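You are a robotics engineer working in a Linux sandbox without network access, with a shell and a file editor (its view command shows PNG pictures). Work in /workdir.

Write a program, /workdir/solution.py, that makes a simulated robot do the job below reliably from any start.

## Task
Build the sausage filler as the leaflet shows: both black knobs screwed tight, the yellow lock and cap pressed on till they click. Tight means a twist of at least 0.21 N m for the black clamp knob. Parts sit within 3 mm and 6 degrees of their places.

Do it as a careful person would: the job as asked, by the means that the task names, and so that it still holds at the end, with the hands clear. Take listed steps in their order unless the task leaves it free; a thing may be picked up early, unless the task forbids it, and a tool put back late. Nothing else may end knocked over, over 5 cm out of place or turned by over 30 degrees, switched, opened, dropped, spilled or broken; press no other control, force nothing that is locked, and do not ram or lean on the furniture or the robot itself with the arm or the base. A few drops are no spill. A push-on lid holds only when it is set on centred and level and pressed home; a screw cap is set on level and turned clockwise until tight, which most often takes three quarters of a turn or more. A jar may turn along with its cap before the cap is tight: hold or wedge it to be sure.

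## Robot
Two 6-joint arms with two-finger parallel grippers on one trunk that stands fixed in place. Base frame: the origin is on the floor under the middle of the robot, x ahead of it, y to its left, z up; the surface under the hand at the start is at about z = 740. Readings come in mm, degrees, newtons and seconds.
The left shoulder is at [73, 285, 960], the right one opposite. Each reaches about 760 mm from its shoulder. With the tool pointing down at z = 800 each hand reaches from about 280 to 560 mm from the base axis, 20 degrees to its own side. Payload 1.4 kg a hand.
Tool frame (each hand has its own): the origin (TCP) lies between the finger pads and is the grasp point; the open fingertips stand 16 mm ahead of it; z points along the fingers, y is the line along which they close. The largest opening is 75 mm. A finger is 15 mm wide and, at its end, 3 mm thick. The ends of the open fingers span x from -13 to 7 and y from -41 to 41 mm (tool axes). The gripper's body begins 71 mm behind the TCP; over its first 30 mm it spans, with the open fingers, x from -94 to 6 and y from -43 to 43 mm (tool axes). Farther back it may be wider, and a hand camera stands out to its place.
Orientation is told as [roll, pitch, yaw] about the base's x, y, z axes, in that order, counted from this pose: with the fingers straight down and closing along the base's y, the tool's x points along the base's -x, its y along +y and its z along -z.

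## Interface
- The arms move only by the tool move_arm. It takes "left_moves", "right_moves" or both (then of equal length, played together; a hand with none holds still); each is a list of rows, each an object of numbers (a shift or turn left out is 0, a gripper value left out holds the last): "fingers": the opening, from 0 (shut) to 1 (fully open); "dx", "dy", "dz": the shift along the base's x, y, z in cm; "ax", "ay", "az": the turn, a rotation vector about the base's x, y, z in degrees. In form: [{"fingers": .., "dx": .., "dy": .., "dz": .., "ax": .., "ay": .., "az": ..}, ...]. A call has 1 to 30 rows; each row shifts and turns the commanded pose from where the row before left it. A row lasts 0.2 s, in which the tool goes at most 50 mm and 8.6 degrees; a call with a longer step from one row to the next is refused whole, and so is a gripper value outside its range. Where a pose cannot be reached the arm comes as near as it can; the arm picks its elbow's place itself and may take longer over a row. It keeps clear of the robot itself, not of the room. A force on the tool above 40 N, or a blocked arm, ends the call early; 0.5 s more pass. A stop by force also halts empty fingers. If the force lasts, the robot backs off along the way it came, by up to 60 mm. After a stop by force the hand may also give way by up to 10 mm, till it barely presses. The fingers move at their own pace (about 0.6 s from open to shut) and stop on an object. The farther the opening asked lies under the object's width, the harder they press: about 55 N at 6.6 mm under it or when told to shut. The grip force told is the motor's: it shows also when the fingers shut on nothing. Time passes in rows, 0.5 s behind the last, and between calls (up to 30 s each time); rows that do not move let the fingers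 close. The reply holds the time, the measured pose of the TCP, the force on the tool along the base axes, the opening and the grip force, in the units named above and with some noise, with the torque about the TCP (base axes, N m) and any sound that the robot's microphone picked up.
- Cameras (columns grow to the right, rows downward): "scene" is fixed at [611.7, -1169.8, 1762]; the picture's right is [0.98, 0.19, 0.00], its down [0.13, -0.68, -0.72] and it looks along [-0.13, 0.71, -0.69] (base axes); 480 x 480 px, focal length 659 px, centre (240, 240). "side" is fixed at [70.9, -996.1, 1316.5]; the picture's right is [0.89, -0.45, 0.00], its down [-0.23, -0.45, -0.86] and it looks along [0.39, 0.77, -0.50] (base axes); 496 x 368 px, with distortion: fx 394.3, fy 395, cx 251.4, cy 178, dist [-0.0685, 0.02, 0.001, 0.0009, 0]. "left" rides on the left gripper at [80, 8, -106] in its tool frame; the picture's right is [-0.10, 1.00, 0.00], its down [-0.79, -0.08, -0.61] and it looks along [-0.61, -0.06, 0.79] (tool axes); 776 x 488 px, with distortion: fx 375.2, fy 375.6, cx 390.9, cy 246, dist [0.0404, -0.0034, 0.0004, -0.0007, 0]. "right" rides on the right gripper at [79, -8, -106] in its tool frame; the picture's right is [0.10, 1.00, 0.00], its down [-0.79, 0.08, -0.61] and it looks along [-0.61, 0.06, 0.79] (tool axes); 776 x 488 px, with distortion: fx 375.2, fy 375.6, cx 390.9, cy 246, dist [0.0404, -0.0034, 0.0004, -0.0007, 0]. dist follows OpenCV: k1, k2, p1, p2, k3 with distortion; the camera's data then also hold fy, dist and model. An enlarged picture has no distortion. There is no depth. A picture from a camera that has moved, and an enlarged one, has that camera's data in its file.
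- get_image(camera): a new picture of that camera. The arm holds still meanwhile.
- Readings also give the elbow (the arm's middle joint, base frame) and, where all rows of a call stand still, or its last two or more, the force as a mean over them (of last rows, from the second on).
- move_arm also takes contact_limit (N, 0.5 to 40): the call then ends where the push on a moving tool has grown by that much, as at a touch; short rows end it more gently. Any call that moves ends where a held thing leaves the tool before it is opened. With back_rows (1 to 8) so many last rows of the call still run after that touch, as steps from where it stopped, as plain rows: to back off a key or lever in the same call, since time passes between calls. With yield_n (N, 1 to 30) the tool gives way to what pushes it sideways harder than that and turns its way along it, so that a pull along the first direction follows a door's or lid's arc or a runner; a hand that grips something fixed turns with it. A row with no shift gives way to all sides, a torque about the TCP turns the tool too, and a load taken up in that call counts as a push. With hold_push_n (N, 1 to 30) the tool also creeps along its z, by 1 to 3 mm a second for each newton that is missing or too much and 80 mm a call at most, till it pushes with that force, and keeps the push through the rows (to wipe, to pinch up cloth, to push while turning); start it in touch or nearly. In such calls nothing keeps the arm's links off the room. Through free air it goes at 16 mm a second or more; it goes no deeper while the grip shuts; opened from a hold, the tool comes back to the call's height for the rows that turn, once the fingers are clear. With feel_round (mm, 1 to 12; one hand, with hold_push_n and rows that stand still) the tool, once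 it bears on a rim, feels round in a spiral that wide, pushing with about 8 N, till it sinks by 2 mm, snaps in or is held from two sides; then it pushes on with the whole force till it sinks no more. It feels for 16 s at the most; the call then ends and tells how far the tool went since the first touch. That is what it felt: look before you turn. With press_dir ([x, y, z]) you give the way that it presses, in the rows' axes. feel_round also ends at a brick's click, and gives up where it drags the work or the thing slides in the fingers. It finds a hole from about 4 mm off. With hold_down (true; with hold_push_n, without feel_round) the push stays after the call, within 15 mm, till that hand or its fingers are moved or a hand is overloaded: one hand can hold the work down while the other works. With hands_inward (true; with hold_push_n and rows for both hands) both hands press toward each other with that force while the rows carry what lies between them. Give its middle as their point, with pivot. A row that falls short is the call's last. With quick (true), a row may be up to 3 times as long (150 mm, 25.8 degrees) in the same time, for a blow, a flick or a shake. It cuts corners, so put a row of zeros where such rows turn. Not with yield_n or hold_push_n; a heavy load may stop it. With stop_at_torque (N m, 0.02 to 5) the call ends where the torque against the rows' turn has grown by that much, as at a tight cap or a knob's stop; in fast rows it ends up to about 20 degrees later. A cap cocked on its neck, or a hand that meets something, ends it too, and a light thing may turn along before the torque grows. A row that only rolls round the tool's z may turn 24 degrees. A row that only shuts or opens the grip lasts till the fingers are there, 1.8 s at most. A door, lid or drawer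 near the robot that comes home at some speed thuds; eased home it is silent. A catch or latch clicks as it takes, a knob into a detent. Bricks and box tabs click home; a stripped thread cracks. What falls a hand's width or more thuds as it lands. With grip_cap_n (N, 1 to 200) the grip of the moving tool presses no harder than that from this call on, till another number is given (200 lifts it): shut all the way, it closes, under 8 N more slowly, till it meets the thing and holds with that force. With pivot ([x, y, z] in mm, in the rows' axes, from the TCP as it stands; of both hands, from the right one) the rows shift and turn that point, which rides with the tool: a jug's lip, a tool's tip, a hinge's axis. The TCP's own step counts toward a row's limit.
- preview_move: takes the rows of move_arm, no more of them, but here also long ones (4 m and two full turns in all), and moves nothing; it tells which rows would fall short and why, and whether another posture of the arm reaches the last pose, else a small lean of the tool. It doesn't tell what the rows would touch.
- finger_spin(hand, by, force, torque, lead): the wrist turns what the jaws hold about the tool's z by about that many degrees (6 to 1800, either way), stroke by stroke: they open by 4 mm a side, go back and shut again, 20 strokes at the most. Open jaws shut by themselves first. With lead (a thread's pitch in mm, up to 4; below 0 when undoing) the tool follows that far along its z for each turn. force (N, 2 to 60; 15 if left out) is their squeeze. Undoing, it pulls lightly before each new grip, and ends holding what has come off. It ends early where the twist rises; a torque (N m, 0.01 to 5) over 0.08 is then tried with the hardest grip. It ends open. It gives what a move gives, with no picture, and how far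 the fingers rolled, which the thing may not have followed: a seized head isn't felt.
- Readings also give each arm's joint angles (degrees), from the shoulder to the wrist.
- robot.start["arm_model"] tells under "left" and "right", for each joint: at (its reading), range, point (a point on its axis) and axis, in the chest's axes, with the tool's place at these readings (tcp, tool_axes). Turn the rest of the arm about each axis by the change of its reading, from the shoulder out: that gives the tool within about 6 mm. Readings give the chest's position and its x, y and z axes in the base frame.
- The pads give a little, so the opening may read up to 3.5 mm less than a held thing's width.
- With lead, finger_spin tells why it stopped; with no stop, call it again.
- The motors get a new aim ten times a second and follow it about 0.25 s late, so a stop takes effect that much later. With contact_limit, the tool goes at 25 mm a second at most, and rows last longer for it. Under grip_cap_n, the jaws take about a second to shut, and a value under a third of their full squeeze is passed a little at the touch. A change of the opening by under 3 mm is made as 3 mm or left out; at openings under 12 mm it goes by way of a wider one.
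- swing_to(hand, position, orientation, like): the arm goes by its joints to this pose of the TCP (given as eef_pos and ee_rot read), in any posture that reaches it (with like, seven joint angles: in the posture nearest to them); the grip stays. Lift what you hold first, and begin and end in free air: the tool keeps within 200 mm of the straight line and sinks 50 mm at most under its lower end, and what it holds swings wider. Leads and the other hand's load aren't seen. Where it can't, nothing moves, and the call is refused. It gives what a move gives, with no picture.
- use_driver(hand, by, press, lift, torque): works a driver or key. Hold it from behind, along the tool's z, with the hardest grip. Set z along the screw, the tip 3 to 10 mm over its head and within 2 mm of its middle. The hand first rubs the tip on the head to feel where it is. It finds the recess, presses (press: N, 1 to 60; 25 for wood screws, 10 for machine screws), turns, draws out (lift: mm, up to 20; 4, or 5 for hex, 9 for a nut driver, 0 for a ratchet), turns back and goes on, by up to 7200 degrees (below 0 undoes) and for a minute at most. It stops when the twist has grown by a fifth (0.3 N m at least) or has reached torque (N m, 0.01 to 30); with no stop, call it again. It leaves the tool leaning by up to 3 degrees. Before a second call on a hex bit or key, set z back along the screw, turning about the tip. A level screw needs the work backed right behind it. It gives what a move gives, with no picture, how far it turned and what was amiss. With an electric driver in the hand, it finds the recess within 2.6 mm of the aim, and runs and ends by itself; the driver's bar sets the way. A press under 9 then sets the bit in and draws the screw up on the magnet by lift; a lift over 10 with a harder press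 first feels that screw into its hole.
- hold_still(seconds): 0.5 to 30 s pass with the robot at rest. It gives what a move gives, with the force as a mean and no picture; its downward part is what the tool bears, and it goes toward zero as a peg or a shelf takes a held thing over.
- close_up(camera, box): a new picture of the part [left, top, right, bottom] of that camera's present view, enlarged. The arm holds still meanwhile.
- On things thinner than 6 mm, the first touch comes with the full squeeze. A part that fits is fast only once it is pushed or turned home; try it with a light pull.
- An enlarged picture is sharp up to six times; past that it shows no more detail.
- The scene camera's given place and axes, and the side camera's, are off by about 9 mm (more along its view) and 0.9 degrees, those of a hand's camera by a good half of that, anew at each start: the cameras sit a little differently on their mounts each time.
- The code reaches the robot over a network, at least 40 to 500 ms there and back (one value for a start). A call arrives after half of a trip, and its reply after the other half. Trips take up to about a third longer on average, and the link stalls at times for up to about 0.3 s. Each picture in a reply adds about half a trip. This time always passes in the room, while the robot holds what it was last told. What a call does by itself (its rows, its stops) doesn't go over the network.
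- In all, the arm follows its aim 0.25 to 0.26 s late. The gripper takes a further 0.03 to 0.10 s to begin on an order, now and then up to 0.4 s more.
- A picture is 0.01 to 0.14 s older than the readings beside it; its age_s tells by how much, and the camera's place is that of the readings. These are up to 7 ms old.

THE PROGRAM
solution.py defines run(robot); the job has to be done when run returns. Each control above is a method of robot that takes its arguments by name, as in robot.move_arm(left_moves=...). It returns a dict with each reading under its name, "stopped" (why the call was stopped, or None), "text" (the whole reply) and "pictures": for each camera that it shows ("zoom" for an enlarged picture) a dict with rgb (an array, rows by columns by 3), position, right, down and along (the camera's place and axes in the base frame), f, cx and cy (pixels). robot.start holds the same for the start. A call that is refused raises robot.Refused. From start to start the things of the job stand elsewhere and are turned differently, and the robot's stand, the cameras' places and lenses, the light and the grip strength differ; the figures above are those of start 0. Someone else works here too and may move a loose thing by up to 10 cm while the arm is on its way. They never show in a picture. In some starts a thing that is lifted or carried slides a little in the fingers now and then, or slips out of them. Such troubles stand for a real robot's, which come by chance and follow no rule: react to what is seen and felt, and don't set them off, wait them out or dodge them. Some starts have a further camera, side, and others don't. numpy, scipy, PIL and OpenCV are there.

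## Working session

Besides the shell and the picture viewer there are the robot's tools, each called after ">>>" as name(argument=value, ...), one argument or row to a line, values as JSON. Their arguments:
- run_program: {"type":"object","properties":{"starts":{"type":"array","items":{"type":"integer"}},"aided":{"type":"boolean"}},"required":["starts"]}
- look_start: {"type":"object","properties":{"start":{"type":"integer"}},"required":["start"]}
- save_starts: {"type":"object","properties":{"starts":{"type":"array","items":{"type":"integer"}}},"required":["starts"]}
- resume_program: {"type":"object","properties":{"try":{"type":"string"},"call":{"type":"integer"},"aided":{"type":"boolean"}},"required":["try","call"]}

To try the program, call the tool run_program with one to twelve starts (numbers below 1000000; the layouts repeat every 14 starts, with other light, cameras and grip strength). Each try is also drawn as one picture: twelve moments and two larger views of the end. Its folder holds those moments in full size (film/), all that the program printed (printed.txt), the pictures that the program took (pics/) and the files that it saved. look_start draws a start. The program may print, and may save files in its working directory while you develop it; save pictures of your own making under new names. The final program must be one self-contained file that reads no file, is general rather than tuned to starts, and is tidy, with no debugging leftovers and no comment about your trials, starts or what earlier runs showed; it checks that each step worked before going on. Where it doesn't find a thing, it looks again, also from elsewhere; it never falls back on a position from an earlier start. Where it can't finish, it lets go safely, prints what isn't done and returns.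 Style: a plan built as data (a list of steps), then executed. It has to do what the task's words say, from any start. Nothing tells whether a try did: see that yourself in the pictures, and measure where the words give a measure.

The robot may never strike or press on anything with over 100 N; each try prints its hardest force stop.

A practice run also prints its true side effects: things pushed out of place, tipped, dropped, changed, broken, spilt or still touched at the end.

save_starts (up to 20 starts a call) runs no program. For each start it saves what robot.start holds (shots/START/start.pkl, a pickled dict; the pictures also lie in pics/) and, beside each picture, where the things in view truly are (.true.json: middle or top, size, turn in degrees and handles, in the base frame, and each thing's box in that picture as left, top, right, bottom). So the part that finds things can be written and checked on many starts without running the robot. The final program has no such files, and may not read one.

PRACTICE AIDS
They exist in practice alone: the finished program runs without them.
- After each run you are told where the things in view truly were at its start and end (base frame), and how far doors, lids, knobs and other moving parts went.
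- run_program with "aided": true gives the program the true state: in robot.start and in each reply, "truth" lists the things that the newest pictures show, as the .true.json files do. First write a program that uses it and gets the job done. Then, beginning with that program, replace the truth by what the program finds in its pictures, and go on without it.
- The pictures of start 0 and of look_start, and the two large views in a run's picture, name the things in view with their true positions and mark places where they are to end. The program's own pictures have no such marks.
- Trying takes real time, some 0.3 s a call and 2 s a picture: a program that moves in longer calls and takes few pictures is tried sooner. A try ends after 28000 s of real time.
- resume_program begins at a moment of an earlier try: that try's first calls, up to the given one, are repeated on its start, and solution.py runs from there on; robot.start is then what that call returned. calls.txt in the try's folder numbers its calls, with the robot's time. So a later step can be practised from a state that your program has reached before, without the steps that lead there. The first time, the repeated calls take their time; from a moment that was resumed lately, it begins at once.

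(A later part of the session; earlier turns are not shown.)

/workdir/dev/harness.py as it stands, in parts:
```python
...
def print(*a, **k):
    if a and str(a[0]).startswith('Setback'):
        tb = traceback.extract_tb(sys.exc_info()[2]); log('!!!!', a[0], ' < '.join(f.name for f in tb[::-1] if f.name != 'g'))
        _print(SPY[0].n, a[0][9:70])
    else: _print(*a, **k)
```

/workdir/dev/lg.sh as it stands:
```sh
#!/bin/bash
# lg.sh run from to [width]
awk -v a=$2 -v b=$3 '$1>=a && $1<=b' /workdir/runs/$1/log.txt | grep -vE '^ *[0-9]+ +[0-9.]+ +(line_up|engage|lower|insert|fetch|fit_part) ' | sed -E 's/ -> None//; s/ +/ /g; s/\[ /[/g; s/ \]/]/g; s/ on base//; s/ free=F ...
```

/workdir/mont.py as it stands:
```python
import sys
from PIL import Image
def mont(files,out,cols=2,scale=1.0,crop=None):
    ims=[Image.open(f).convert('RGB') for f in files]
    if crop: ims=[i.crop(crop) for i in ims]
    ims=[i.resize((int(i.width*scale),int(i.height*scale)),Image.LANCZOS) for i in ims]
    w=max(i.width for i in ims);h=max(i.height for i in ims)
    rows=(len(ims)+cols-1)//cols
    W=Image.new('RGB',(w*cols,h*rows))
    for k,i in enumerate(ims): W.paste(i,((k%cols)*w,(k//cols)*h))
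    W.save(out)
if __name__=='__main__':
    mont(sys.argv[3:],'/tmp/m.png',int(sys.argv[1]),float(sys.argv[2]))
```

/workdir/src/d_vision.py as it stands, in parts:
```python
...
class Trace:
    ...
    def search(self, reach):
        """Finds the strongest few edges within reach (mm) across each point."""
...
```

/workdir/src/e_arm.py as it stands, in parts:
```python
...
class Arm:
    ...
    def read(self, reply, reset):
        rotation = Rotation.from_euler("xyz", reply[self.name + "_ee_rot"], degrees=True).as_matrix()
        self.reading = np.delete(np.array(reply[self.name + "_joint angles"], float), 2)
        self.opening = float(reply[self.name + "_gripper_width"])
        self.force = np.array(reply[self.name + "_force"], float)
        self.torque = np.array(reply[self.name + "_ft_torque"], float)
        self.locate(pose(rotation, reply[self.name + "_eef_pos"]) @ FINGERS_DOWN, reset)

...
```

View /tmp/m.png

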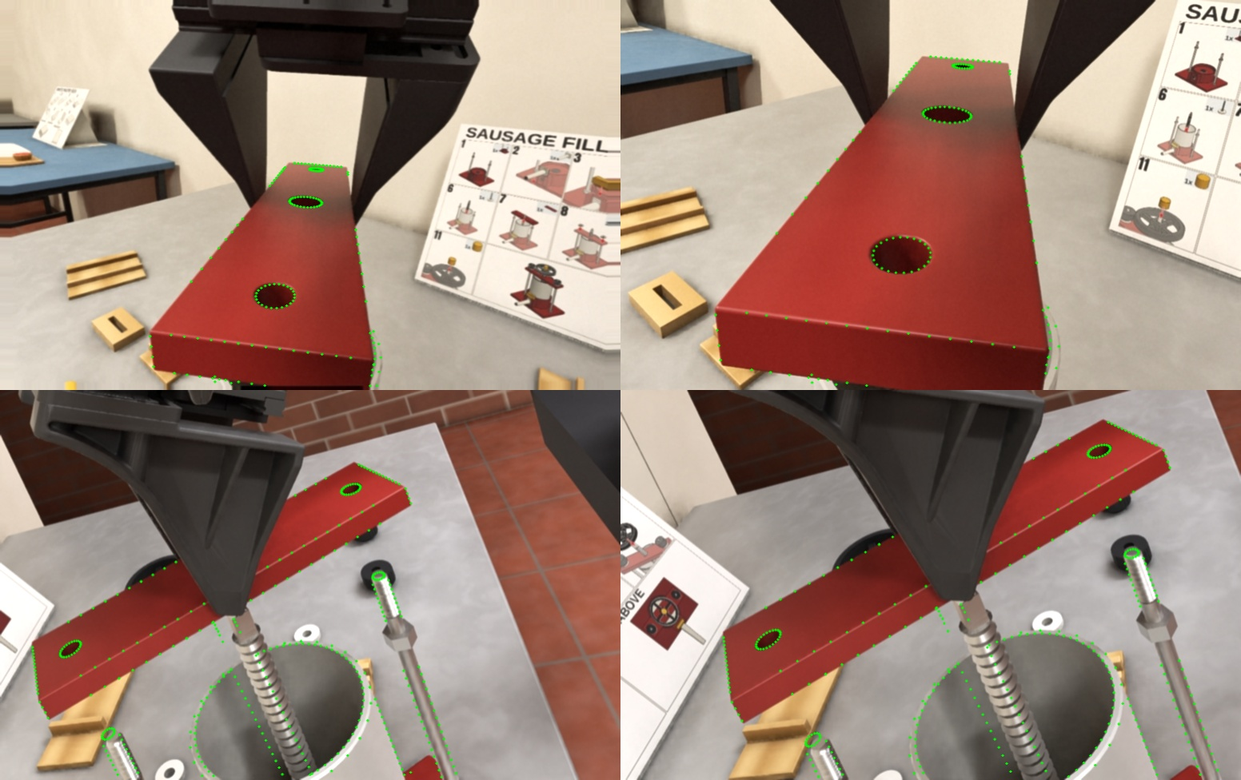

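```bash
cd /workdir && grep -E '!!!!|FAILED|####|MOVED' runs/040_start0/log.txt | cut -c1-130; dev/lg.sh 040_start0 130 150 170 | grep -vE "settle|drive"; dev/lg.sh 040_start0 655 720 170 | grep -vE "sight_held"
```

```text
  55  113.8 #### checkpoint before step 1 cpu 27
  93  223.1     MOVED sausage filler base [525.0, -126.0, 841.0] [499.0, -123.0, 841.0]
  94  226.8     MOVED sausage filler base [499.0, -123.0, 841.0] [458.0, -91.0, 841.0]
  95  230.2     MOVED sausage filler base [458.0, -91.0, 841.0] [417.0, -76.0, 841.0]
  96  233.9     MOVED sausage filler base [417.0, -76.0, 841.0] [372.0, -56.0, 842.0]
 102  247.9 #### checkpoint before step 2 cpu 41
 102  247.9 #### checkpoint before step 3 cpu 41
 144  331.4 #### checkpoint before step 4 cpu 48
 147  345.9       MOVED yellow nozzle lock [325.0, -349.0, 746.0] [329.0, -262.0, 746.0]
 148  345.9  !!!! Setback: the yellow lock is not where it was. take < fetch < bring < fit_part < do
 278  555.2 #### checkpoint before step 5 cpu 65
 289  584.8 #### checkpoint before step 6 cpu 65
 323  651.0 #### checkpoint before step 7 cpu 78
 367  728.0 #### checkpoint before step 8 cpu 85
 419  826.0 #### checkpoint before step 9 cpu 92
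 494  946.9 #### checkpoint before step 10 cpu 103
 542 1026.6 #### checkpoint before step 11 cpu 110
 587 1101.3 #### checkpoint before step 12 cpu 120
 627 1169.0 #### checkpoint before step 13 cpu 127
 810 1607.2  !!!! Setback: the knob does not get tight. tighten < do
 861 1728.5 #### checkpoint before step 14 cpu 140
 895 1781.7 #### checkpoint before step 15 cpu 148
1064 2225.9 #### checkpoint before step 16 cpu 151
1220 2464.2 #### checkpoint before step 17 cpu 187
1268 2541.8 #### checkpoint before step 18 cpu 198
1280 2568.5 #### checkpoint before step 19 cpu 199
1281 2573.2 #### checkpoint before step 20 cpu 199
 130 304.5 dip miss [-1.3 0.8 -4.1 -0 0.2 0.3] dq [0.29, 0.44, -0.8, 0.62, 0.31, 0.43] F [-8 -7 5]
 130 304.5 glide right [324.6 -123.5 821.3] 2 force=[1.1 1.7 -1] -> True miss [-1.3 0.8 -4.1 -0 0.2 0.3] F [-8 -7 5]
 131 307.4 glide right [333.9 -129.5 819.2] 2 force=[4.2 -0.9 -1] -> True miss [0.5 1.2 -3 -0.9 -0.5 0.6] F [-12 -1 3]
 132 311.8 glide right [331.6 -128.6 813.3] 2 force=[2.4 -0.9 -1.5] -> True miss [0.6 0.7 -3.6 -1.2 -1.4 0.4] F [-0 -2 11]
 133 318.1 glide right [328.3 -127 808.3] 2 force=[-0 0 -0.5] -> True miss [0.5 0.7 0.9 0 -0.1 0.1] F [6 1 -2]
 133 318.1 =sidle -> True offset [0 -0.9 27 -0.1 0.1 -0.1]
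 133 318.1 =engage -> [0 -56.5 34] offset [0 -0.9 27 -0.1 0.1 -0.1]
 134 320.6 glide right [328 -127.4 793.3] 5 force=[0 0 0] -> True miss [0.4 0 -0.3 -0 -0 0.1] F [1 -2 3]
 135 323 glide right [327.9 -127.1 780.3] 5 force=[0 0 0] -> True miss [0.1 0.4 -2.6 -0 0 0.1] F [0 -0 7]
 136 324.5 glide right [328.1 -127.2 780.3] 5 force=[0 0 0] -> True miss [0.1 0.2 -2.6 -0 0 -0] F [0 -1 6]
 137 326 glide right [328.1 -127.2 780.3] 5 force=[-0 -0 -3] -> True miss [0.5 0.6 -2.1 0.2 -0.1 -0] F [-1 -4 10]
 137 326 =lower -> True offset [-0.1 -1.1 2 -0.2 -0 0]
 138 327.4 glide right [327.5 -127.8 782.4] -> True miss [-0.3 -0.3 -0.3 -0 0.1 0] F [-1 -3 6]
 140 331.4 let_go right  30 
 144 331.4 compare right nozzle [0 -101.6 34] -> True sup 0.86/974 0.75/404 true [1 -102.1 33] relerr [-0.8 0.1 0.4] base [1.8 -2.2 -0.3 0.4] tilt 91.8/1 yaw 0.1/0
 144 331.4 sits_well nozzle fit_part nozzle [0 -56.5 34] -> True offset [0.2 -0.4 0.8 1.8 0.2 0.1]
 144 331.4 #### checkpoint before step 4 cpu 48
 144 331.4 do fit_part yellow lock
 144 331.4 left_at_work fit_part yellow lock
 144 331.4 bring fit_part yellow lock
 144 331.4 uncover Kind(name='yellow lock', shape=<<run_path>.Shape object at 0
 144 331.4 take yellow lock Move(right tilt 26->64 cost 3.5)
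 147 345.9 MOVED yellow nozzle lock [325.0, -349.0, 746] [329.0, -262.0, 746]
 148 345.9 sight right yellow lock  16 -> False sup 0.02/119 err [-4.6 -91.4 0.5] est [119 -280.5 7.5] true [77.5 -201.5 6] tilt 90.0/90 yaw 45.4/49.0
 148 345.9 !!!! Setback: the yellow lock is not where it was take < fetch < bring < fit_part < do
 148 345.9 back_out
 655 1232.7 glide right [435.4 -91.6 941.1] -> True miss [0.3 0.2 -0.3 -0.1 -0.1 -0.1] F [-10 -4 0]
 661 1249.7 settle right [439.4 -93.8 941.5] [0 0 10] 1.50 3 miss [-1 -1 -1 -0.2 0.6 -1.4] F [-5 -4 -1]
 663 1258.7 ! move_arm {'stop_at_torque': 0.2} 
 664 1263.1 ! move_arm {'stop_at_torque': 0.2} 
 665 1264.6 glide right [435.1 -90.6 941.2] -> True miss [0.2 0.3 -0.4 0.2 -0.2 -0] F [-12 -4 1]
 671 1281.4 settle right [439.4 -93.8 941.5] [0 0 10] 1.50 3 miss [-1.2 -1.1 -1.3 -0.1 0 -1.5] F [-1 -2 0]
 673 1284.3 ! move_arm {'stop_at_torque': 0.2} stopped in row 3 (right hand): the torque grew by the amount asked; the commanded pose is now the measured one
 680 1294.5 wring right [437.3 -91.3 921.7] -> False Tz 0.10
 681 1296 glide right [436.8 -94.7 942.4] -> True miss [0 0 0 0 0 0] F [-2 -4 -1]
 685 1303 settle right [439.4 -93.8 941.5] [0 0 10] 1.50 3 miss [0.2 -0.3 -0.9 -0.4 0 -0.8] F [-8 -3 -2]
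 687 1312.4 ! move_arm {'stop_at_torque': 0.2} 
 688 1316.8 ! move_arm {'stop_at_torque': 0.2} 
 689 1318.3 glide right [434.8 -90.2 941.4] -> True miss [0.1 -0.1 -0.3 0 0 -0.1] F [-5 -3 -0]
 695 1335.3 settle right [439.4 -93.8 941.5] [0 0 10] 1.50 3 miss [0.2 -1 -1.2 0.1 0.4 -1.2] F [-9 -6 -3]
 697 1343.4 ! move_arm {'stop_at_torque': 0.2} 
 698 1347.9 ! move_arm {'stop_at_torque': 0.2} 
 699 1349.4 glide right [434.9 -90.6 941.8] -> True miss [-0 0 -0.3 -0.1 -0 -0.1] F [-9 -5 0]
 705 1366.2 settle right [439.4 -93.8 941.5] [0 0 10] 1.50 3 miss [0 -1.6 -2 0 0.3 -1.4] F [-6 -5 -2]
 707 1374.4 ! move_arm {'stop_at_torque': 0.2} 
 708 1378.9 ! move_arm {'stop_at_torque': 0.2} 
 709 1380.3 glide right [434.9 -90.9 941.9] -> True miss [0 0.2 -0.4 -0.1 -0 -0] F [-11 -5 -1]
 715 1397.4 settle right [439.4 -93.8 941.5] [0 0 10] 1.50 3 miss [2.4 -0.4 -0.7 0.4 -0.7 -1.3] F [-6 -3 -0]
 717 1400.3 ! move_arm {'stop_at_torque': 0.2} stopped in row 3 (right hand): the torque grew by the amount asked; the commanded pose is now the measured one
```

```bash
cd /workdir && python3 - <<'EOF'
import re,ast
for a,b in ((627,861),(895,1064)):
    txt=open('runs/040_start0/replies.txt').read()
    blocks=re.split(r'\n(?=\d+ \w+ \{)',txt)
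    out=[]
    for bl in blocks:
        n=int(bl.split()[0])
        if a<=n<=b and ('stop_at_torque' in bl):
            T=re.search(r'right_ft_torque: (.*)',bl).group(1); T2=re.search(r'left_ft_torque: (.*)',bl).group(1)
            q=ast.literal_eval(re.search(r'right_joint angles: (.*)',bl).group(1)); z=ast.literal_eval(re.search(r'right_eef_pos: (.*)',bl).group(1))[2]
            st=re.search(r'stopped in row (\d+)',bl)
            out.append('%d:Tz%.2f q6 %.0f z%.0f%s'%(n,ast.literal_eval(T)[2],q[6],z,' STOP'+st.group(1) if st else ''))
    print(' | '.join(out))
EOF
grep -E "wring" runs/040_start0/log.txt | cut -c1-120; dev/lg.sh 040_start0 627 645 150
```

```text
638:Tz-0.10 q6 -90 z942 STOP4 | 653:Tz0.11 q6 29 z942 | 654:Tz0.11 q6 98 z940 | 663:Tz0.12 q6 30 z942 | 664:Tz0.13 q6 98 z940 | 673:Tz-0.10 q6 -96 z942 STOP3 | 687:Tz0.13 q6 30 z942 | 688:Tz0.12 q6 98 z941 | 697:Tz0.14 q6 29 z942 | 698:Tz0.12 q6 98 z941 | 707:Tz0.10 q6 30 z943 | 708:Tz0.10 q6 98 z941 | 717:Tz-0.11 q6 -95 z942 STOP3 | 732:Tz0.17 q6 30 z942 | 733:Tz0.12 q6 98 z940 | 742:Tz0.15 q6 29 z942 | 743:Tz0.13 q6 98 z941 | 752:Tz-0.08 q6 -91 z941 STOP4 | 767:Tz0.11 q6 29 z942 | 768:Tz0.08 q6 98 z940 | 777:Tz-0.11 q6 -95 z942 STOP4 | 792:Tz-0.09 q6 -96 z941 STOP4 | 807:Tz0.13 q6 30 z942 | 808:Tz0.11 q6 98 z941 | 846:Tz0.09 q6 29 z941 | 847:Tz0.08 q6 98 z940 | 853:Tz-0.07 q6 -39 z942 STOP16
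906:Tz0.00 q6 -24 z1031 STOP3 | 921:Tz-0.01 q6 -24 z1031 | 922:Tz-0.02 q6 -24 z1031 | 931:Tz0.00 q6 -24 z1031 | 932:Tz-0.04 q6 -24 z1031 | 941:Tz-0.07 q6 -24 z1031 STOP3 | 956:Tz0.00 q6 -24 z1031 STOP22 | 971:Tz0.01 q6 -24 z1031 | 972:Tz-0.01 q6 -24 z1031 | 981:Tz0.00 q6 -24 z1031 | 982:Tz0.00 q6 -24 z1031 | 991:Tz0.00 q6 -24 z1031 | 992:Tz-0.02 q6 -24 z1031 | 1001:Tz-0.01 q6 -24 z1031 | 1002:Tz0.00 q6 -24 z1031 | 1011:Tz0.01 q6 -24 z1031 | 1012:Tz0.02 q6 -24 z1031 | 1021:Tz0.01 q6 -24 z1031 | 1022:Tz0.02 q6 -24 z1031 | 1031:Tz0.02 q6 -24 z1031 STOP12 | 1046:Tz0.00 q6 -24 z1031 | 1047:Tz0.00 q6 -24 z1031 | 1056:Tz-0.04 q6 -24 z1031 | 1057:Tz-0.01 q6 -24 z1031 STOP12
 645 1207.0   wring right [437.3 -91.3 921.7] -> False Tz 0.08
 680 1294.5   wring right [437.3 -91.3 921.7] -> False Tz 0.10
 724 1410.5   wring right [437.3 -91.3 921.7] -> False Tz 0.12
 759 1500.8   wring right [437.3 -91.3 921.7] -> False Tz 0.10
 784 1555.5   wring right [437.3 -91.3 921.7] -> False Tz 0.10
 799 1581.0   wring right [437.3 -91.3 921.7] -> False Tz 0.09
 857 1720.0   wring right [437.2 -91.7 921.6] -> True Tz 0.46
 913 1822.0   wring left [315.  -14.8 921.8] -> False Tz 0.11
 948 1906.5   wring left [315.  -14.8 921.8] -> False Tz 0.11
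 963 1936.3   wring left [315.  -14.8 921.8] -> False Tz 0.12
1038 2157.1   wring left [315.  -14.8 921.8] -> False Tz 0.13
1060 2216.1   wring left [315.  -14.8 921.8] -> True Tz 0.51
 627 1169 compare right black knob [72.1 -0 204] -> True sup 0.70/854 0.91/486 true [72.7 0.5 199] relerr [-0.4 -1.8 1.8] base [3.9 -2.7 -0.7 0.7] til
 627 1169 sits_well black knob fit_part black knob [72.1 0 183] -> True offset [0.2 -1.3 7.3 -0 0.2 0.1]
 627 1169 #### checkpoint before step 13 cpu 127
 627 1169 do tighten black knob
 627 1169 tighten tighten black knob
 629 1178.3 drive left [-40 -5.1 97.4 81.7 90.5 -25] -> True q [-40 -5 97 82 90 -25] F [4 1 2]
 630 1180 drive right [28.7 39.6 54 76.8 89.6 -0.1] -> True q [29 40 52 77 90 -0] F [-10 -4 -5]
 631 1180 sight_work right -> True sup 0.75/523 base err [2.7 -2.1 -1.3 -0 0 0.7]
 632 1183.8 glide right [434.6 -92.9 941.5] 6 -> True miss [-1.8 -1.2 -2.9 -0.1 0.4 -0.2] F [10 4 2]
 636 1194 settle right [439.4 -93.8 941.5] [0 0 10] 1.50 3 miss [-1 -0 -1.7 0.5 0.4 -0.4] F [-6 -4 -2]
 638 1196.7 ! move_arm {'stop_at_torque': 0.2} stopped in row 4 (right hand): the torque grew by the amount asked; the commanded pose is now the measu
 645 1207 wring right [437.3 -91.3 921.7] -> False Tz 0.08
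```

```bash
cd /workdir && dev/lg.sh 040_start0 1064 1281 200 | grep -E "compare|engage|lower|!|sits|take|dip" | sed -E 's/dq \[[^]]*\] //; s/compare right hand wheel/cmp/' | cut -c1-165
```

```text
1064 2225.9 take hand wheel Move(right tilt 18->18 cost 2.0)
1067 2232.8 ! swing_to {'hand': 'left', 'position': [229.2989359759839, 465.8521907823639, 1033.511509649388], 'orientation': [3.19852918543634, -10.017159622924078,
1078 2249.9 =take -> True opening 21.1
1087 2267.8 cmp [0 0 238] -> True sup 0.68/1780 0.79/824 true [0.1 2.2 256] relerr [-1.2 -0.3 -0.1] base [1.8 0.1 0.6 0.6] tilt 0.4/1 yaw 89.3/90
1092 2273.2 cmp [0 0 238] piston -> True sup 0.70/1644 0.82/824 0.56/132 true [0.6 1.4 250] relerr [-1.4 -0.6 0.3] base [1.8 0.8 0 0.8] tilt 0.9/0 yaw 89.5/91
1098 2288 dip miss [0.1 0.5 -6.1 -0.4 0.8 0.3] F [-4 -2 1]
1099 2290.3 dip miss [-0.4 0.6 1.7 0.2 -0.2 0.1] F [2 3 -2]
1104 2291.8 cmp [0 0 238] piston -> True sup 0.69/1635 0.82/834 0.65/124 true [0.3 -0 250] relerr [-1 -0.4 0.5] base [0.9 0.2 -0.3 0.8] tilt 1.5/1 yaw 84.5/86
1110 2304.9 dip miss [1 0.5 1 0.2 -0.3 0.1] F [-3 -2 0]
1110 2304.9 =engage -> [-1.1 0.5 212] offset [-1.4 0.7 19 -1 1.3 -5.6]
1110 2304.9 =lower -> True offset [-0.3 0.2 19 -0.9 1.4 -0.2]
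1115 2308.2 cmp [0 0 228] piston -> True sup 0.70/1658 0.81/830 0.58/110 true [1.2 0.5 236] relerr [-0.9 0 0.7] base [1.3 0.2 -0.1 0.9] tilt 1.0/1 yaw 89.2/90
1118 2318.3 dip miss [-0.4 -0.7 -4.1 -0.5 0.6 0.2] F [-6 -4 0]
1119 2320.6 dip miss [0.1 0.2 -4 -0.4 0.5 -0] F [-6 -4 1]
1120 2323.1 dip miss [-0.4 0.1 2.9 0.2 -0.3 0.1] F [5 4 1]
1124 2323.1 cmp [0 0 228] piston -> True sup 0.70/1634 0.81/827 0.60/114 true [1.5 1.9 237] relerr [-1.1 -1 0.2] base [1.7 -0.6 -0.3 0.8] tilt 1.5/1 yaw 84.1/85
1126 2330.1 dip miss [0.9 0.6 -4.1 -0.3 0.3 0.1] F [-2 -1 4]
1127 2332.4 dip miss [0.3 0.2 -4.1 -0.4 0.5 -0] F [-2 -3 3]
1128 2334.9 dip miss [-0.2 0.4 2.1 0.2 -0.3 0.1] F [4 3 0]
1132 2334.9 cmp [0 0 228] piston -> True sup 0.71/1636 0.81/830 0.55/112 true [1.7 -0.3 237] relerr [-1.5 -0.3 0.7] base [1.9 -0.7 -0.2 0.8] tilt 1.5/1 yaw 84.2/85
1135 2343.4 dip miss [-0.4 -0.9 -4.2 -0.5 0.7 0] F [-4 -2 2]
1136 2345.7 dip miss [0.3 0.1 -4.2 -0.4 0.5 -0] F [-2 -2 3]
1137 2348.2 dip miss [-0.3 0.8 1.3 0 -0.1 0.1] F [5 4 1]
1141 2348.2 cmp [0 0 228] piston -> True sup 0.72/1599 0.80/829 0.60/116 true [1.5 1.9 239] relerr [-1.3 -1.1 -0.1] base [1.3 0.1 -0.1 0.9] tilt 2.0/2 yaw 83.9/85
1144 2357.1 dip miss [1.4 -0.1 -3.6 -0.2 0.3 -0.2] F [-3 -1 1]
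1145 2358.8 dip miss [0.2 0.2 -3.6 -0.3 0.4 -0] F [-2 -0 2]
1146 2361.3 dip miss [0.2 0.3 2.8 0.3 -0.4 -0] F [4 2 -1]
1151 2362.7 cmp [0 0 228] piston -> True sup 0.71/1620 0.81/831 0.60/120 true [2 1.1 237] relerr [-1.6 -0.3 0.7] base [1.8 -0.6 -0.1 0.8] tilt 1.9/2 yaw 84.7/86
1154 2371.4 dip miss [0.4 -0.2 -4.3 -0.3 0.5 -0.1] F [-7 -4 -1]
1155 2373.7 dip miss [0.2 0.2 -4.4 -0.4 0.5 0] F [-4 -3 1]
1156 2376.2 dip miss [-0.1 0.6 4.3 0.4 -0.6 0.1] F [4 2 -2]
1161 2377.6 cmp [0 0 228] piston -> True sup 0.71/1620 0.82/831 0.57/118 true [1.5 1.9 237] relerr [-0.9 -1 0.2] base [0.8 0.4 -0.3 1] tilt 1.9/2 yaw 84.8/86
1164 2386.5 dip miss [-0.4 -0.9 -4.6 -0.6 0.7 -0.1] F [-5 -3 2]
1165 2389 dip miss [-0.7 0.6 2.6 0.2 -0.3 0.1] F [4 2 -0]
1169 2389 cmp [0 0 228] piston -> True sup 0.71/1618 0.81/830 0.58/118 true [1.5 1.9 237] relerr [-1.5 -1 0.1] base [0.9 -0.2 -0.5 0.8] tilt 2.0/2 yaw 85.0/86
1172 2397.8 dip miss [0.2 -0.1 -4.9 -0.3 0.6 0.2] F [-4 -4 2]
1173 2400.3 dip miss [-0.3 0.4 2.2 0.1 -0.2 -0] F [4 3 0]
1177 2400.3 cmp [0 0 228] piston -> True sup 0.71/1627 0.82/830 0.58/116 true [0.1 2.2 237] relerr [-1.2 -1.1 0.4] base [1.3 -0.5 -0.1 0.9] tilt 1.0/1 yaw 85.0/86
1179 2407.6 dip miss [1.8 0.6 -3.2 -0 0.3 0.1] F [-5 -3 1]
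1180 2409.3 dip miss [0.2 0.1 -3.1 -0.2 0.3 -0] F [-5 -5 -0]
1181 2411.8 dip miss [-0.6 0.6 3.4 0.4 -0.5 0.1] F [2 1 -0]
1185 2411.8 cmp [0 0 228] piston -> True sup 0.70/1663 0.81/825 0.59/116 true [0.3 -0 236] relerr [-1.6 -0.9 0.4] base [1.4 -0.6 -0.1 0.9] tilt 0.5/0 yaw 84.7/86
1188 2420.2 dip miss [-0.3 0.7 -4.3 -0.1 0.7 0] F [-6 -4 1]
1189 2422.5 dip miss [0.4 -0 -4.4 -0.5 0.4 -0.1] F [-2 -1 3]
1190 2425 dip miss [-0.6 0.5 4.9 0.4 -0.6 0.2] F [4 2 -1]
1196 2427.9 cmp [0 0 228] piston -> True sup 0.71/1635 0.81/825 0.61/106 true [1.2 0.5 237] relerr [-1.1 -0.1 -0.1] base [0.8 -0.1 -0.1 1] tilt 1.0/1 yaw 84.6/86
1199 2436.6 dip miss [0.3 0.2 -4.2 -0.3 0.4 0] F [-4 -3 2]
1200 2438.8 dip miss [0.1 0.5 -4.1 -0.4 0.5 0] F [-4 -2 4]
1201 2441.3 dip miss [-0.4 -0.1 3.4 0.3 -0.3 -0] F [5 3 0]
1207 2444.2 cmp [0 0 228] piston -> True sup 0.72/1612 0.81/829 0.56/116 true [-0.8 1.7 237] relerr [-1.4 -0.4 0.2] base [1.7 -0.2 -0.1 0.9] tilt 1.1/1 yaw 84.7/86
1210 2453.1 dip miss [0.3 1.1 0.9 0.6 -0.1 0.3] F [-2 -2 1]
1210 2453.1 =engage -> [-2.1 0.5 212] offset [-2 -1 9.1 -1 -0.8 -6.3]
1213 2458.5 =lower -> True offset [1.4 -1.6 -0.4 -0.1 -0.1 0]
1220 2464.2 cmp [0 0 225.9] -> True sup 0.69/1837 0.67/997 true [0.3 -0 219] relerr [-1 0.3 0.3] base [2.5 -0.5 -0.4 0.5] tilt 0.8/0 yaw 86.1/84
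1220 2464.2 sits_well hand wheel fit_part hand wheel [0 0 212] -> True offset [-0.6 0.3 0.4 0.3 -0.7 -3.9]
1220 2464.2 take yellow cap Move(right tilt 18->18 cost 1.6)
1232 2489.6 =take -> True opening 16.7
1239 2502 compare right yellow cap [0 0 238] -> True sup 0.71/2061 0.93/94 true [0.6 1.4 260] relerr [-0.2 -0.4 -0.3] base [1.7 -0.6 -0.3 0.6] tilt 0.2/0 yaw 75.0/-7
1245 2508.9 compare right yellow cap [0 0 238] piston -> True sup 0.72/1800 0.91/92 0.66/171 true [0.3 -0 249] relerr [-0.8 -0.2 0.3] base [1.5 -0.9 -0.3 0.7] tilt 0
1248 2517.4 dip miss [-0.5 -1.6 -5.4 -0.9 0.8 -0.2] F [-2 -3 3]
1249 2519.7 dip miss [-0.9 -0 -2 -0.4 0.4 0] F [3 0 1]
1254 2521.3 compare right yellow cap [0 0 238] piston -> True sup 0.71/1815 0.89/92 0.66/141 true [-1 0.3 251] relerr [-0.8 -0.1 -0.6] base [1.1 -1 0 0.7] tilt 0.8/1
1260 2534.5 dip miss [0.4 0.1 -0.9 0.1 0.2 -0] F [-2 -2 0]
1260 2534.5 =engage -> [-0.6 0.2 226] offset [-1.4 0.5 6.9 -0.7 -0.4 -0.1]
1261 2536.1 =lower -> True offset [0.9 -0.5 2.4 -0.1 -0.4 0]
1268 2541.8 compare right yellow cap [-0 0 242.8] -> True sup 0.72/1781 0.92/264 true [-0.2 0.8 236] relerr [-0.4 -0.4 0.2] base [2.1 -1.3 -0.1 0.4] tilt 0.3/0 yaw 7
1268 2541.8 sits_well yellow cap fit_part yellow cap [0 0 226] -> True offset [-0.5 0.4 1.8 0.1 -0.5 0.3]
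1276 2560.1 dip miss [-0.4 -0.6 -2 0.2 0.5 -0] F [1 -1 4]
1277 2561.9 dip miss [-0.9 0.1 -0.7 0.4 0.2 -0.1] F [-4 -2 15]
1278 2563.8 ! move_arm {} heard: snap
1278 2563.8 dip miss [-0.1 0.9 3 0.6 -0.4 -0] F [1 2 22]
```

```bash
cd /workdir && dev/lg.sh 040_start7 153 324 200 | grep -E "compare|engage|lower|!|sits|take" | sed -E 's/dq \[[^]]*\] //; s/compare (right|left) yellow lock/cmp/; s/\[0 -59 66.6\]( None)? -> //' | cut -c1-165;  for s in 0 5 10 11 13; do echo $s; grep -E "compare .* yellow lock" runs/040_start$s/log.txt | sed -E 's/ +/ /g; s/compare (right|left) yellow lock.*->//; s/base \[[^]]*\]//' | cut -c1-120; done
```

```text
 153 376.6 compare left nozzle [-0 -101.6 34] -> True sup 0.77/1079 0.67/378 true [0.6 -101.3 33] relerr [-0.1 -0.5 0.5] base [0.7 0.9 0 -0.1] tilt 91.4/1 yaw 0.2/0
 153 376.6 sits_well nozzle fit_part nozzle [0 -56.5 34] -> True offset [0.3 -0.3 0.6 1.3 0.2 0.2]
 153 376.6 take yellow lock Move(right tilt 0->0 cost 2.7 rough)
 165 405 =take -> True opening 25.9
 172 426.3 take yellow lock Move(right tilt 26->64 cost 3.0)
 181 443.5 =take -> True opening 39.1
 190 466.4 cmp True sup 0.80/853 0.73/345 true [1.4 -58.9 84] relerr [0.4 0.2 0.4] base [2.3 1.8 0.7 -0] tilt 2.7/3 yaw -0.2/0
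 196 474.7 cmp True sup 0.78/554 0.87/207 true [-0.7 -59.5 75] relerr [0.9 -0.6 1.1] base [1.7 0.7 0.7 0.1] tilt 0.8/0 yaw 0.1/0
 207 489.9 cmp True sup 0.79/553 0.85/182 true [-2.8 -58.7 74] relerr [1.5 -0.4 0.5] base [1.5 0.7 0.5 0] tilt 0.6/0 yaw -0.4/0
 220 507.9 cmp True sup 0.79/545 0.85/182 true [-1.4 -58.7 73] relerr [0.8 -0.6 1] base [1.9 0 0.9 -0.1] tilt 1.0/1 yaw -0.1/0
 229 520 cmp True sup 0.79/562 0.86/182 true [-2.1 -59.4 75] relerr [1 0.1 1.1] base [1.7 0.4 1 -0] tilt 0.9/1 yaw -0.3/0
 240 535 cmp True sup 0.79/569 0.85/182 true [-3.6 -59.3 77] relerr [0.8 -0.7 0.6] base [1.5 0.5 0.4 0] tilt 1.0/1 yaw -0.6/-1
 248 545.6 cmp True sup 0.78/559 0.85/180 true [-2.8 -58.7 75] relerr [0.6 -0.4 0.5] base [1.5 0.6 0.8 -0.1] tilt 0.7/1 yaw -0.5/-1
 263 568 cmp True sup 0.78/561 0.84/178 true [-4.9 -57.8 74] relerr [1.5 -0.6 0.6] base [0.4 1.7 0.1 -0.3] tilt 0.3/0 yaw -1.0/-1
 275 585.1 cmp True sup 0.75/558 0.86/192 true [-0.1 -60.2 76] relerr [0.9 -0.2 0.5] base [1.8 -0.2 0.2 -0.1] tilt 1.2/1 yaw 1.1/1
 287 602.4 cmp True sup 0.79/562 0.85/180 true [-2.1 -59.4 76] relerr [0.5 -0.5 0.7] base [1 0.7 0 -0.2] tilt 1.0/1 yaw 0.2/0
 299 618.7 cmp True sup 0.79/562 0.86/178 true [-2.9 -60.1 75] relerr [0.7 -0.1 1.2] base [1.1 0.5 0.7 -0.2] tilt 1.1/1 yaw 0.1/0
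 302 627 =engage -> [0 -59 59.6] offset [0.7 1 3.3 -0.5 -0.8 0.7]
 302 627 =lower -> True offset [0.7 1 3.3 -0.5 -0.8 0.7]
 309 632.5 cmp [0 -59 73.4] -> True sup 0.79/790 0.87/320 true [0 -58.8 68] relerr [0.1 -0.1 0.2] base [2.1 1.7 1.3 -0.1] tilt 0.3/0 yaw 0.6/0
 309 632.5 sits_well yellow lock fit_part yellow lock [0 -59 59.6] -> True offset [0.1 0 1.7 0.3 -0 0.6]
 322 676.3 ! move_arm {} heard: snap
 324 680.6 take blue ring Move(right tilt 34->34 cost 3.4)
0
 210 460.9  True sup 0.80/1188 0.79/415 true [ -1. -64.1 84. ] relerr [-0.3 0.2 0.2]  tilt 1.9/2 yaw -179.9/-180
 220 475.4  True sup 0.78/1107 0.84/393 true [ 2.2 -56.1 77. ] relerr [-0.8 0.1 0.5]  tilt 2.4/2 yaw 179.9/-180
 233 494.0  True sup 0.77/1142 0.80/399 true [ 5.5 -53.9 82. ] relerr [-0.9 -0.2 0.7]  tilt 3.3/3 yaw 179.8/-180
 245 510.6  True sup 0.78/1129 0.82/399 true [ 3.5 -56.4 78. ] relerr [-0.7 0. 0.7]  tilt 1.4/1 yaw -179.8/-180
 253 521.2  True sup 0.79/1125 0.82/393 true [ 1.3 -56.6 77. ] relerr [-0.4 -0.1 0.1]  tilt 1.0/1 yaw -179.4/-179
 265 537.9  True sup 0.78/1120 0.82/396 true [ 1.9 -57.4 76. ] relerr [-0.8 0.4 0. ]  tilt 0.7/1 yaw -179.6/-179
 278 555.2  True sup 0.79/1118 0.85/376 true [ 0.7 -59.4 68. ] relerr [-0.4 0.3 0.3]  tilt 0.1/0 yaw -179.6/-179
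5
 177 409.6  True sup 0.84/1244 0.82/271 true [ -0.8 -60.7 84. ] relerr [ 0.4 -0.4 1.7]  tilt 0.5/1 yaw -179.8/-180
 183 415.0  True sup 0.83/1236 0.85/271 true [ -0.4 -58.4 74. ] relerr [ 0.3 -1. 0.9]  tilt 0.3/1 yaw 180.0/-180
 194 429.3  True sup 0.83/1243 0.83/272 true [ 1.8 -58.8 77. ] relerr [ 0.8 -1. 0.8]  tilt 1.6/2 yaw 179.9/-180
 202 438.8  True sup 0.83/1249 0.82/271 true [ 0.6 -58.2 78. ] relerr [ 1. -0.9 0.8]  tilt 1.0/2 yaw 179.8/-180
 214 455.3  True sup 0.83/1229 0.85/271 true [ 0.6 -58.2 75. ] relerr [ 0.5 -0.9 1.1]  tilt 0.8/2 yaw -179.5/-179
 223 465.8  True sup 0.84/1220 0.87/186 true [ -0.4 -58.4 68. ] relerr [ 0.2 -0.5 1.2]  tilt 0.7/0 yaw -179.2/-179
10
 238 631.9  True sup 0.79/701 0.78/402 true [ -2.1 -60.9 87. ] relerr [ 0.1 -0.6 0.7]  tilt 0.7/1 yaw 0.1/0
 244 640.1  True sup 0.83/648 0.91/226 true [ 1.2 -59.4 76. ] relerr [-0.4 -0.3 0.2]  tilt 0.3/0 yaw 0.1/0
 252 652.7  True sup 0.82/646 0.92/228 true [ -0.7 -60.6 77. ] relerr [-0.1 0.2 0.4]  tilt 0.7/0 yaw -0.4/0
 260 665.5  True sup 0.83/651 0.91/228 true [ 1.2 -59.4 76. ] relerr [-0. -0.3 0.7]  tilt 0.5/0 yaw 0.1/0
 270 681.6  True sup 0.84/811 0.90/292 true [ 0.3 -58.9 68. ] relerr [-0.3 0.1 0.3]  tilt 0.3/0 yaw -0.2/0
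11
 164 427.5  True sup 0.80/1135 0.80/273 true [ 5.1 -62.8 84. ] relerr [0.7 0.2 0.5]  tilt 1.0/1 yaw 179.3/179
 171 437.1  True sup 0.79/1084 0.82/299 true [ 1.5 -58.2 77. ] relerr [ 0.3 0.2 -0.1]  tilt 0.6/2 yaw 180.0/-180
 180 450.7  True sup 0.78/1110 0.83/334 true [ -0.5 -58.5 68. ] relerr [ 0.3 -0.5 0.2]  tilt 0.1/0 yaw -179.4/-180
13
 187 426.7  True sup 0.78/681 0.79/347 true [ -2.1 -59.2 86. ] relerr [ 1. -0.2 0.2]  tilt 0.3/2 yaw -0.1/-1
 194 434.1  True sup 0.80/611 0.83/170 true [ -0.3 -60. 77. ] relerr [1.3 0.3 1. ]  tilt 0.5/1 yaw 0.3/0
 208 452.9  True sup 0.80/816 0.88/236 true [ -0.8 -58.7 68. ] relerr [ 0.8 -0.1 0.3]  tilt 0.7/0 yaw -0.0/0
```

```bash
cd /workdir && grep -l "left the tool" runs/*/replies.txt | head; ls runs/040_start5/ov | grep -E "^024"; python3 mont.py 2 0.8 runs/040_start5/ov/0240_sight.jpg runs/040_start5/ov/0242_sight.jpg runs/040_start7/ov/0367_sight.jpg runs/040_start7/ov/0369_sight.jpg; cat src/k_scene.py | sed -n 120,262p
```

```text
runs/019_start7/replies.txt
runs/024_start11/replies.txt
runs/031_start10/replies.txt
runs/031_start13/replies.txt
runs/031_start8/replies.txt
runs/040_start5/replies.txt
0240_sight.jpg
0242_sight.jpg
            found = spot_parts(view, masks[kind.hue], kind, stances[kind], spot, 58, others)
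            guesses += [(support, Part(kind, at)) for support, at in found]
    kept = []
    for _, part in sorted(guesses, key=lambda guess: -guess[0]):
        if all(old.kind is not part.kind or norm(old.middle - part.middle) > 6 for old in kept):
            kept.append(part)
    return sorted(zip(merits(shots, kept, others, 0.0), kept), key=lambda item: -item[0])


def merits(shots, parts, others, trust):
    """How well the pictures bear each part out; one that they hardly show gets the trust."""
    sums = np.tile((0.1 * trust, 0.1), (len(parts), 1))
    for view in map(view_of, shots if parts else ()):
        masks = {hue: hue_mask(view, hue) for hue in {part.kind.hue for part in parts}}
        for total, part in zip(sums, parts):
            support, share, _ = judge(view, masks[part.kind.hue], part.kind, part.at, [b for b in others if b is not part])
            total += share * (300 / norm(part.middle - view.eye)) ** 2 * np.array([support, 1])
    return sums[:, 0] / sums[:, 1]


def footprint(body, margin):
    """The cells of the table that lie under a body or near it."""
    cells = np.rint((body.skin[:, :2] - CORNER) / CELL).astype(np.int32)
    mask = cv2.fillConvexPoly(np.zeros(CELLS[::-1], np.uint8), cv2.convexHull(cells), 1)
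    return morph(mask, cv2.MORPH_DILATE, 2 * int(margin / CELL) + 1)


def distance_map(free):
    return cv2.distanceTransform(free.astype(np.uint8), cv2.DIST_L2, 5) * CELL - CELL / 2


class Boards:
    """The low wooden rests, as far as the floor map shows them."""

    def __init__(self, wood):
        self.away = distance_map(~wood)

    def gaps(self, points):
        return np.maximum(on_map(self.away, points), points[:, 2] - TABLE - 15)


class Scene:
    """Where things stand, as last seen."""

    def __init__(self, base):
        self.base, self.parts = Body(BASE, base), []
        self.leaflet = self.wood = self.boards = self.room = self.planned = None
        self.rests = {}

    @property
    def built(self):
        return [part for part in self.parts if part.seat is not None]

    @property
    def loose(self):
        return [part for part in self.parts if part.seat is None]

    def lying(self, kind):
        return [part for part in self.loose if part.kind is kind]

    def part_on(self, seat):
        return min(self.built, key=lambda part: norm((part.place - seat)[:3, 3]))

    def move_base(self, at):
        self.base.at = at
        for part in self.built:
            part.at = at @ part.seat

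    def work(self, *without):
        """The base and what is built on it, as one body that stands level."""
        whole = Group([Body(BASE, np.eye(4)), *(Body(part.shape, part.seat) for part in self.built if part not in without)])
        return Body(whole, shift(*self.base.at[:3, 3]) @ turn("z", bearing(self.base.at[:, 0])), (3, 3, 3, 0.25, 0.25, 0.7))

    def bodies(self, *without):
        return [body for body in (self.base, self.leaflet, *self.rests.values(), *self.parts) if body not in without]

    def obstacles(self, *without):
        return [body for body in (self.boards, *self.bodies()) if body not in without]

    @property
    def site(self):
        """The base's pose for the work on it."""
        return self.base.at if self.planned is None else self.planned

    def bench(self):
        """The cells of the table that the work on the base needs."""
        return footprint(Body(BASE, self.site), 40) | footprint(Body(NOZZLE.shape, self.site @ NOZZLE_SEAT), 40)

    def lacks(self, kind):
        return kind.count - sum(part.kind is kind for part in self.parts)

    def take_in(self, shots):
        """Finds the loose parts anew in pictures of the whole table and, the first time, what else stands on it."""
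        bare, wood = floor_maps(shots)
        top, first = table_top(bare), self.leaflet is None
        self.leaflet = self.leaflet or find_leaflet(bare)
        self.parts = self.built + list(itertools.compress(self.loose, merits(shots, self.loose, self.bodies(), 1.0) > 0.5))
        reach = np.minimum(*(np.linalg.norm(GROUND[..., :2] - SHOULDER[:2] * (1, side), axis=2) for side in (1, -1)))
        marks = (bare < 0.72) & (reach < 770) & (GROUND[..., 0] > 180) & morph(top, cv2.MORPH_ERODE, 5)
        known = [footprint(body, 8 if body is self.leaflet else 12) for body in (self.leaflet, self.base, *self.loose)]
        marks = morph(marks & ~np.any(known, 0), cv2.MORPH_OPEN, 3)
        for kinds, depth in ((KINDS[:-2], 2), (KINDS[-2:], 2), (KINDS, 8)):
            stances = {kind: lying(kind, kind.perch * (first or depth == 2)) for kind in kinds if self.lacks(kind)}
            for merit, part in find_parts(shots, stances, marks, self.bodies(), depth):
                apart = all(min(old.distance(part.skin).min(), part.distance(old.skin).min()) > -3 for old in self.parts)
                apart &= all(norm(old.middle - part.middle) > 18 for old in self.parts)
                if merit > 0.5 and apart and self.lacks(part.kind):
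                    part.stance = stances[part.kind][0]
                    part.lay(part.at)
                    self.parts.append(part)
                    marks &= ~footprint(part, 14)
            marks &= ~morph(wood > 0.3, cv2.MORPH_DILATE, 3)
        if first:
            self.map_out(shots, top, wood > 0.3)
        perched = [footprint(part, 26) for part in self.loose if on_map(self.wood, part.skin).mean() > 0.15]
        self.boards = Boards(self.wood & ~np.any(perched, 0))

    def map_out(self, shots, top, wood):
        """Notes the rests, and how far each cell of the table is from them, the leaflet and the table's edge."""
        for part in self.parts:
            level = levelled(part.at)
            if part.kind is BRIDGE:
                self.rests[BRIDGE] = Body(BRIDGE_REST, level)
            if part.kind is RING:
                self.rests[RING] = find_seal_board(shots, level, self.bodies())
            if part.kind.hue == "yellow":
                wood &= ~footprint(part, 12)
        fixed = np.any([footprint(body, 0) for body in (self.leaflet, *self.rests.values())], 0)
        wood = morph(morph(wood & ~morph(fixed, cv2.MORPH_DILATE, 9), cv2.MORPH_CLOSE, 5), cv2.MORPH_OPEN, 5)
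        self.wood = wood
        self.room = distance_map(top & ~wood & ~fixed & (GROUND[..., 0] > 175))


def find_seal_board(shots, guess, others):
    """The board under the ring, with its two rails."""
    tries = [Body(SEAL_BOARD, guess @ turn("z", yaw)) for yaw in range(0, 180, 10)]
    merits = np.zeros(len(tries))
    for view in map(view_of, shots):
        if view.sees(tries[0].skin[:100], others).mean() > 0.5 and norm(guess[:3, 3] - view.eye) < 550:
            for k, board in enumerate(tries):
                support, count = fit([view], [Body(SEAL_BOARD, board.at, (3, 3, 1, 1, 1, 4))], others, (5, 2.5, 1.2))[0]
                merits[k] += support * count
    return tries[int((2 * merits + np.roll(merits, 1) + np.roll(merits, -1)).argmax())]
```

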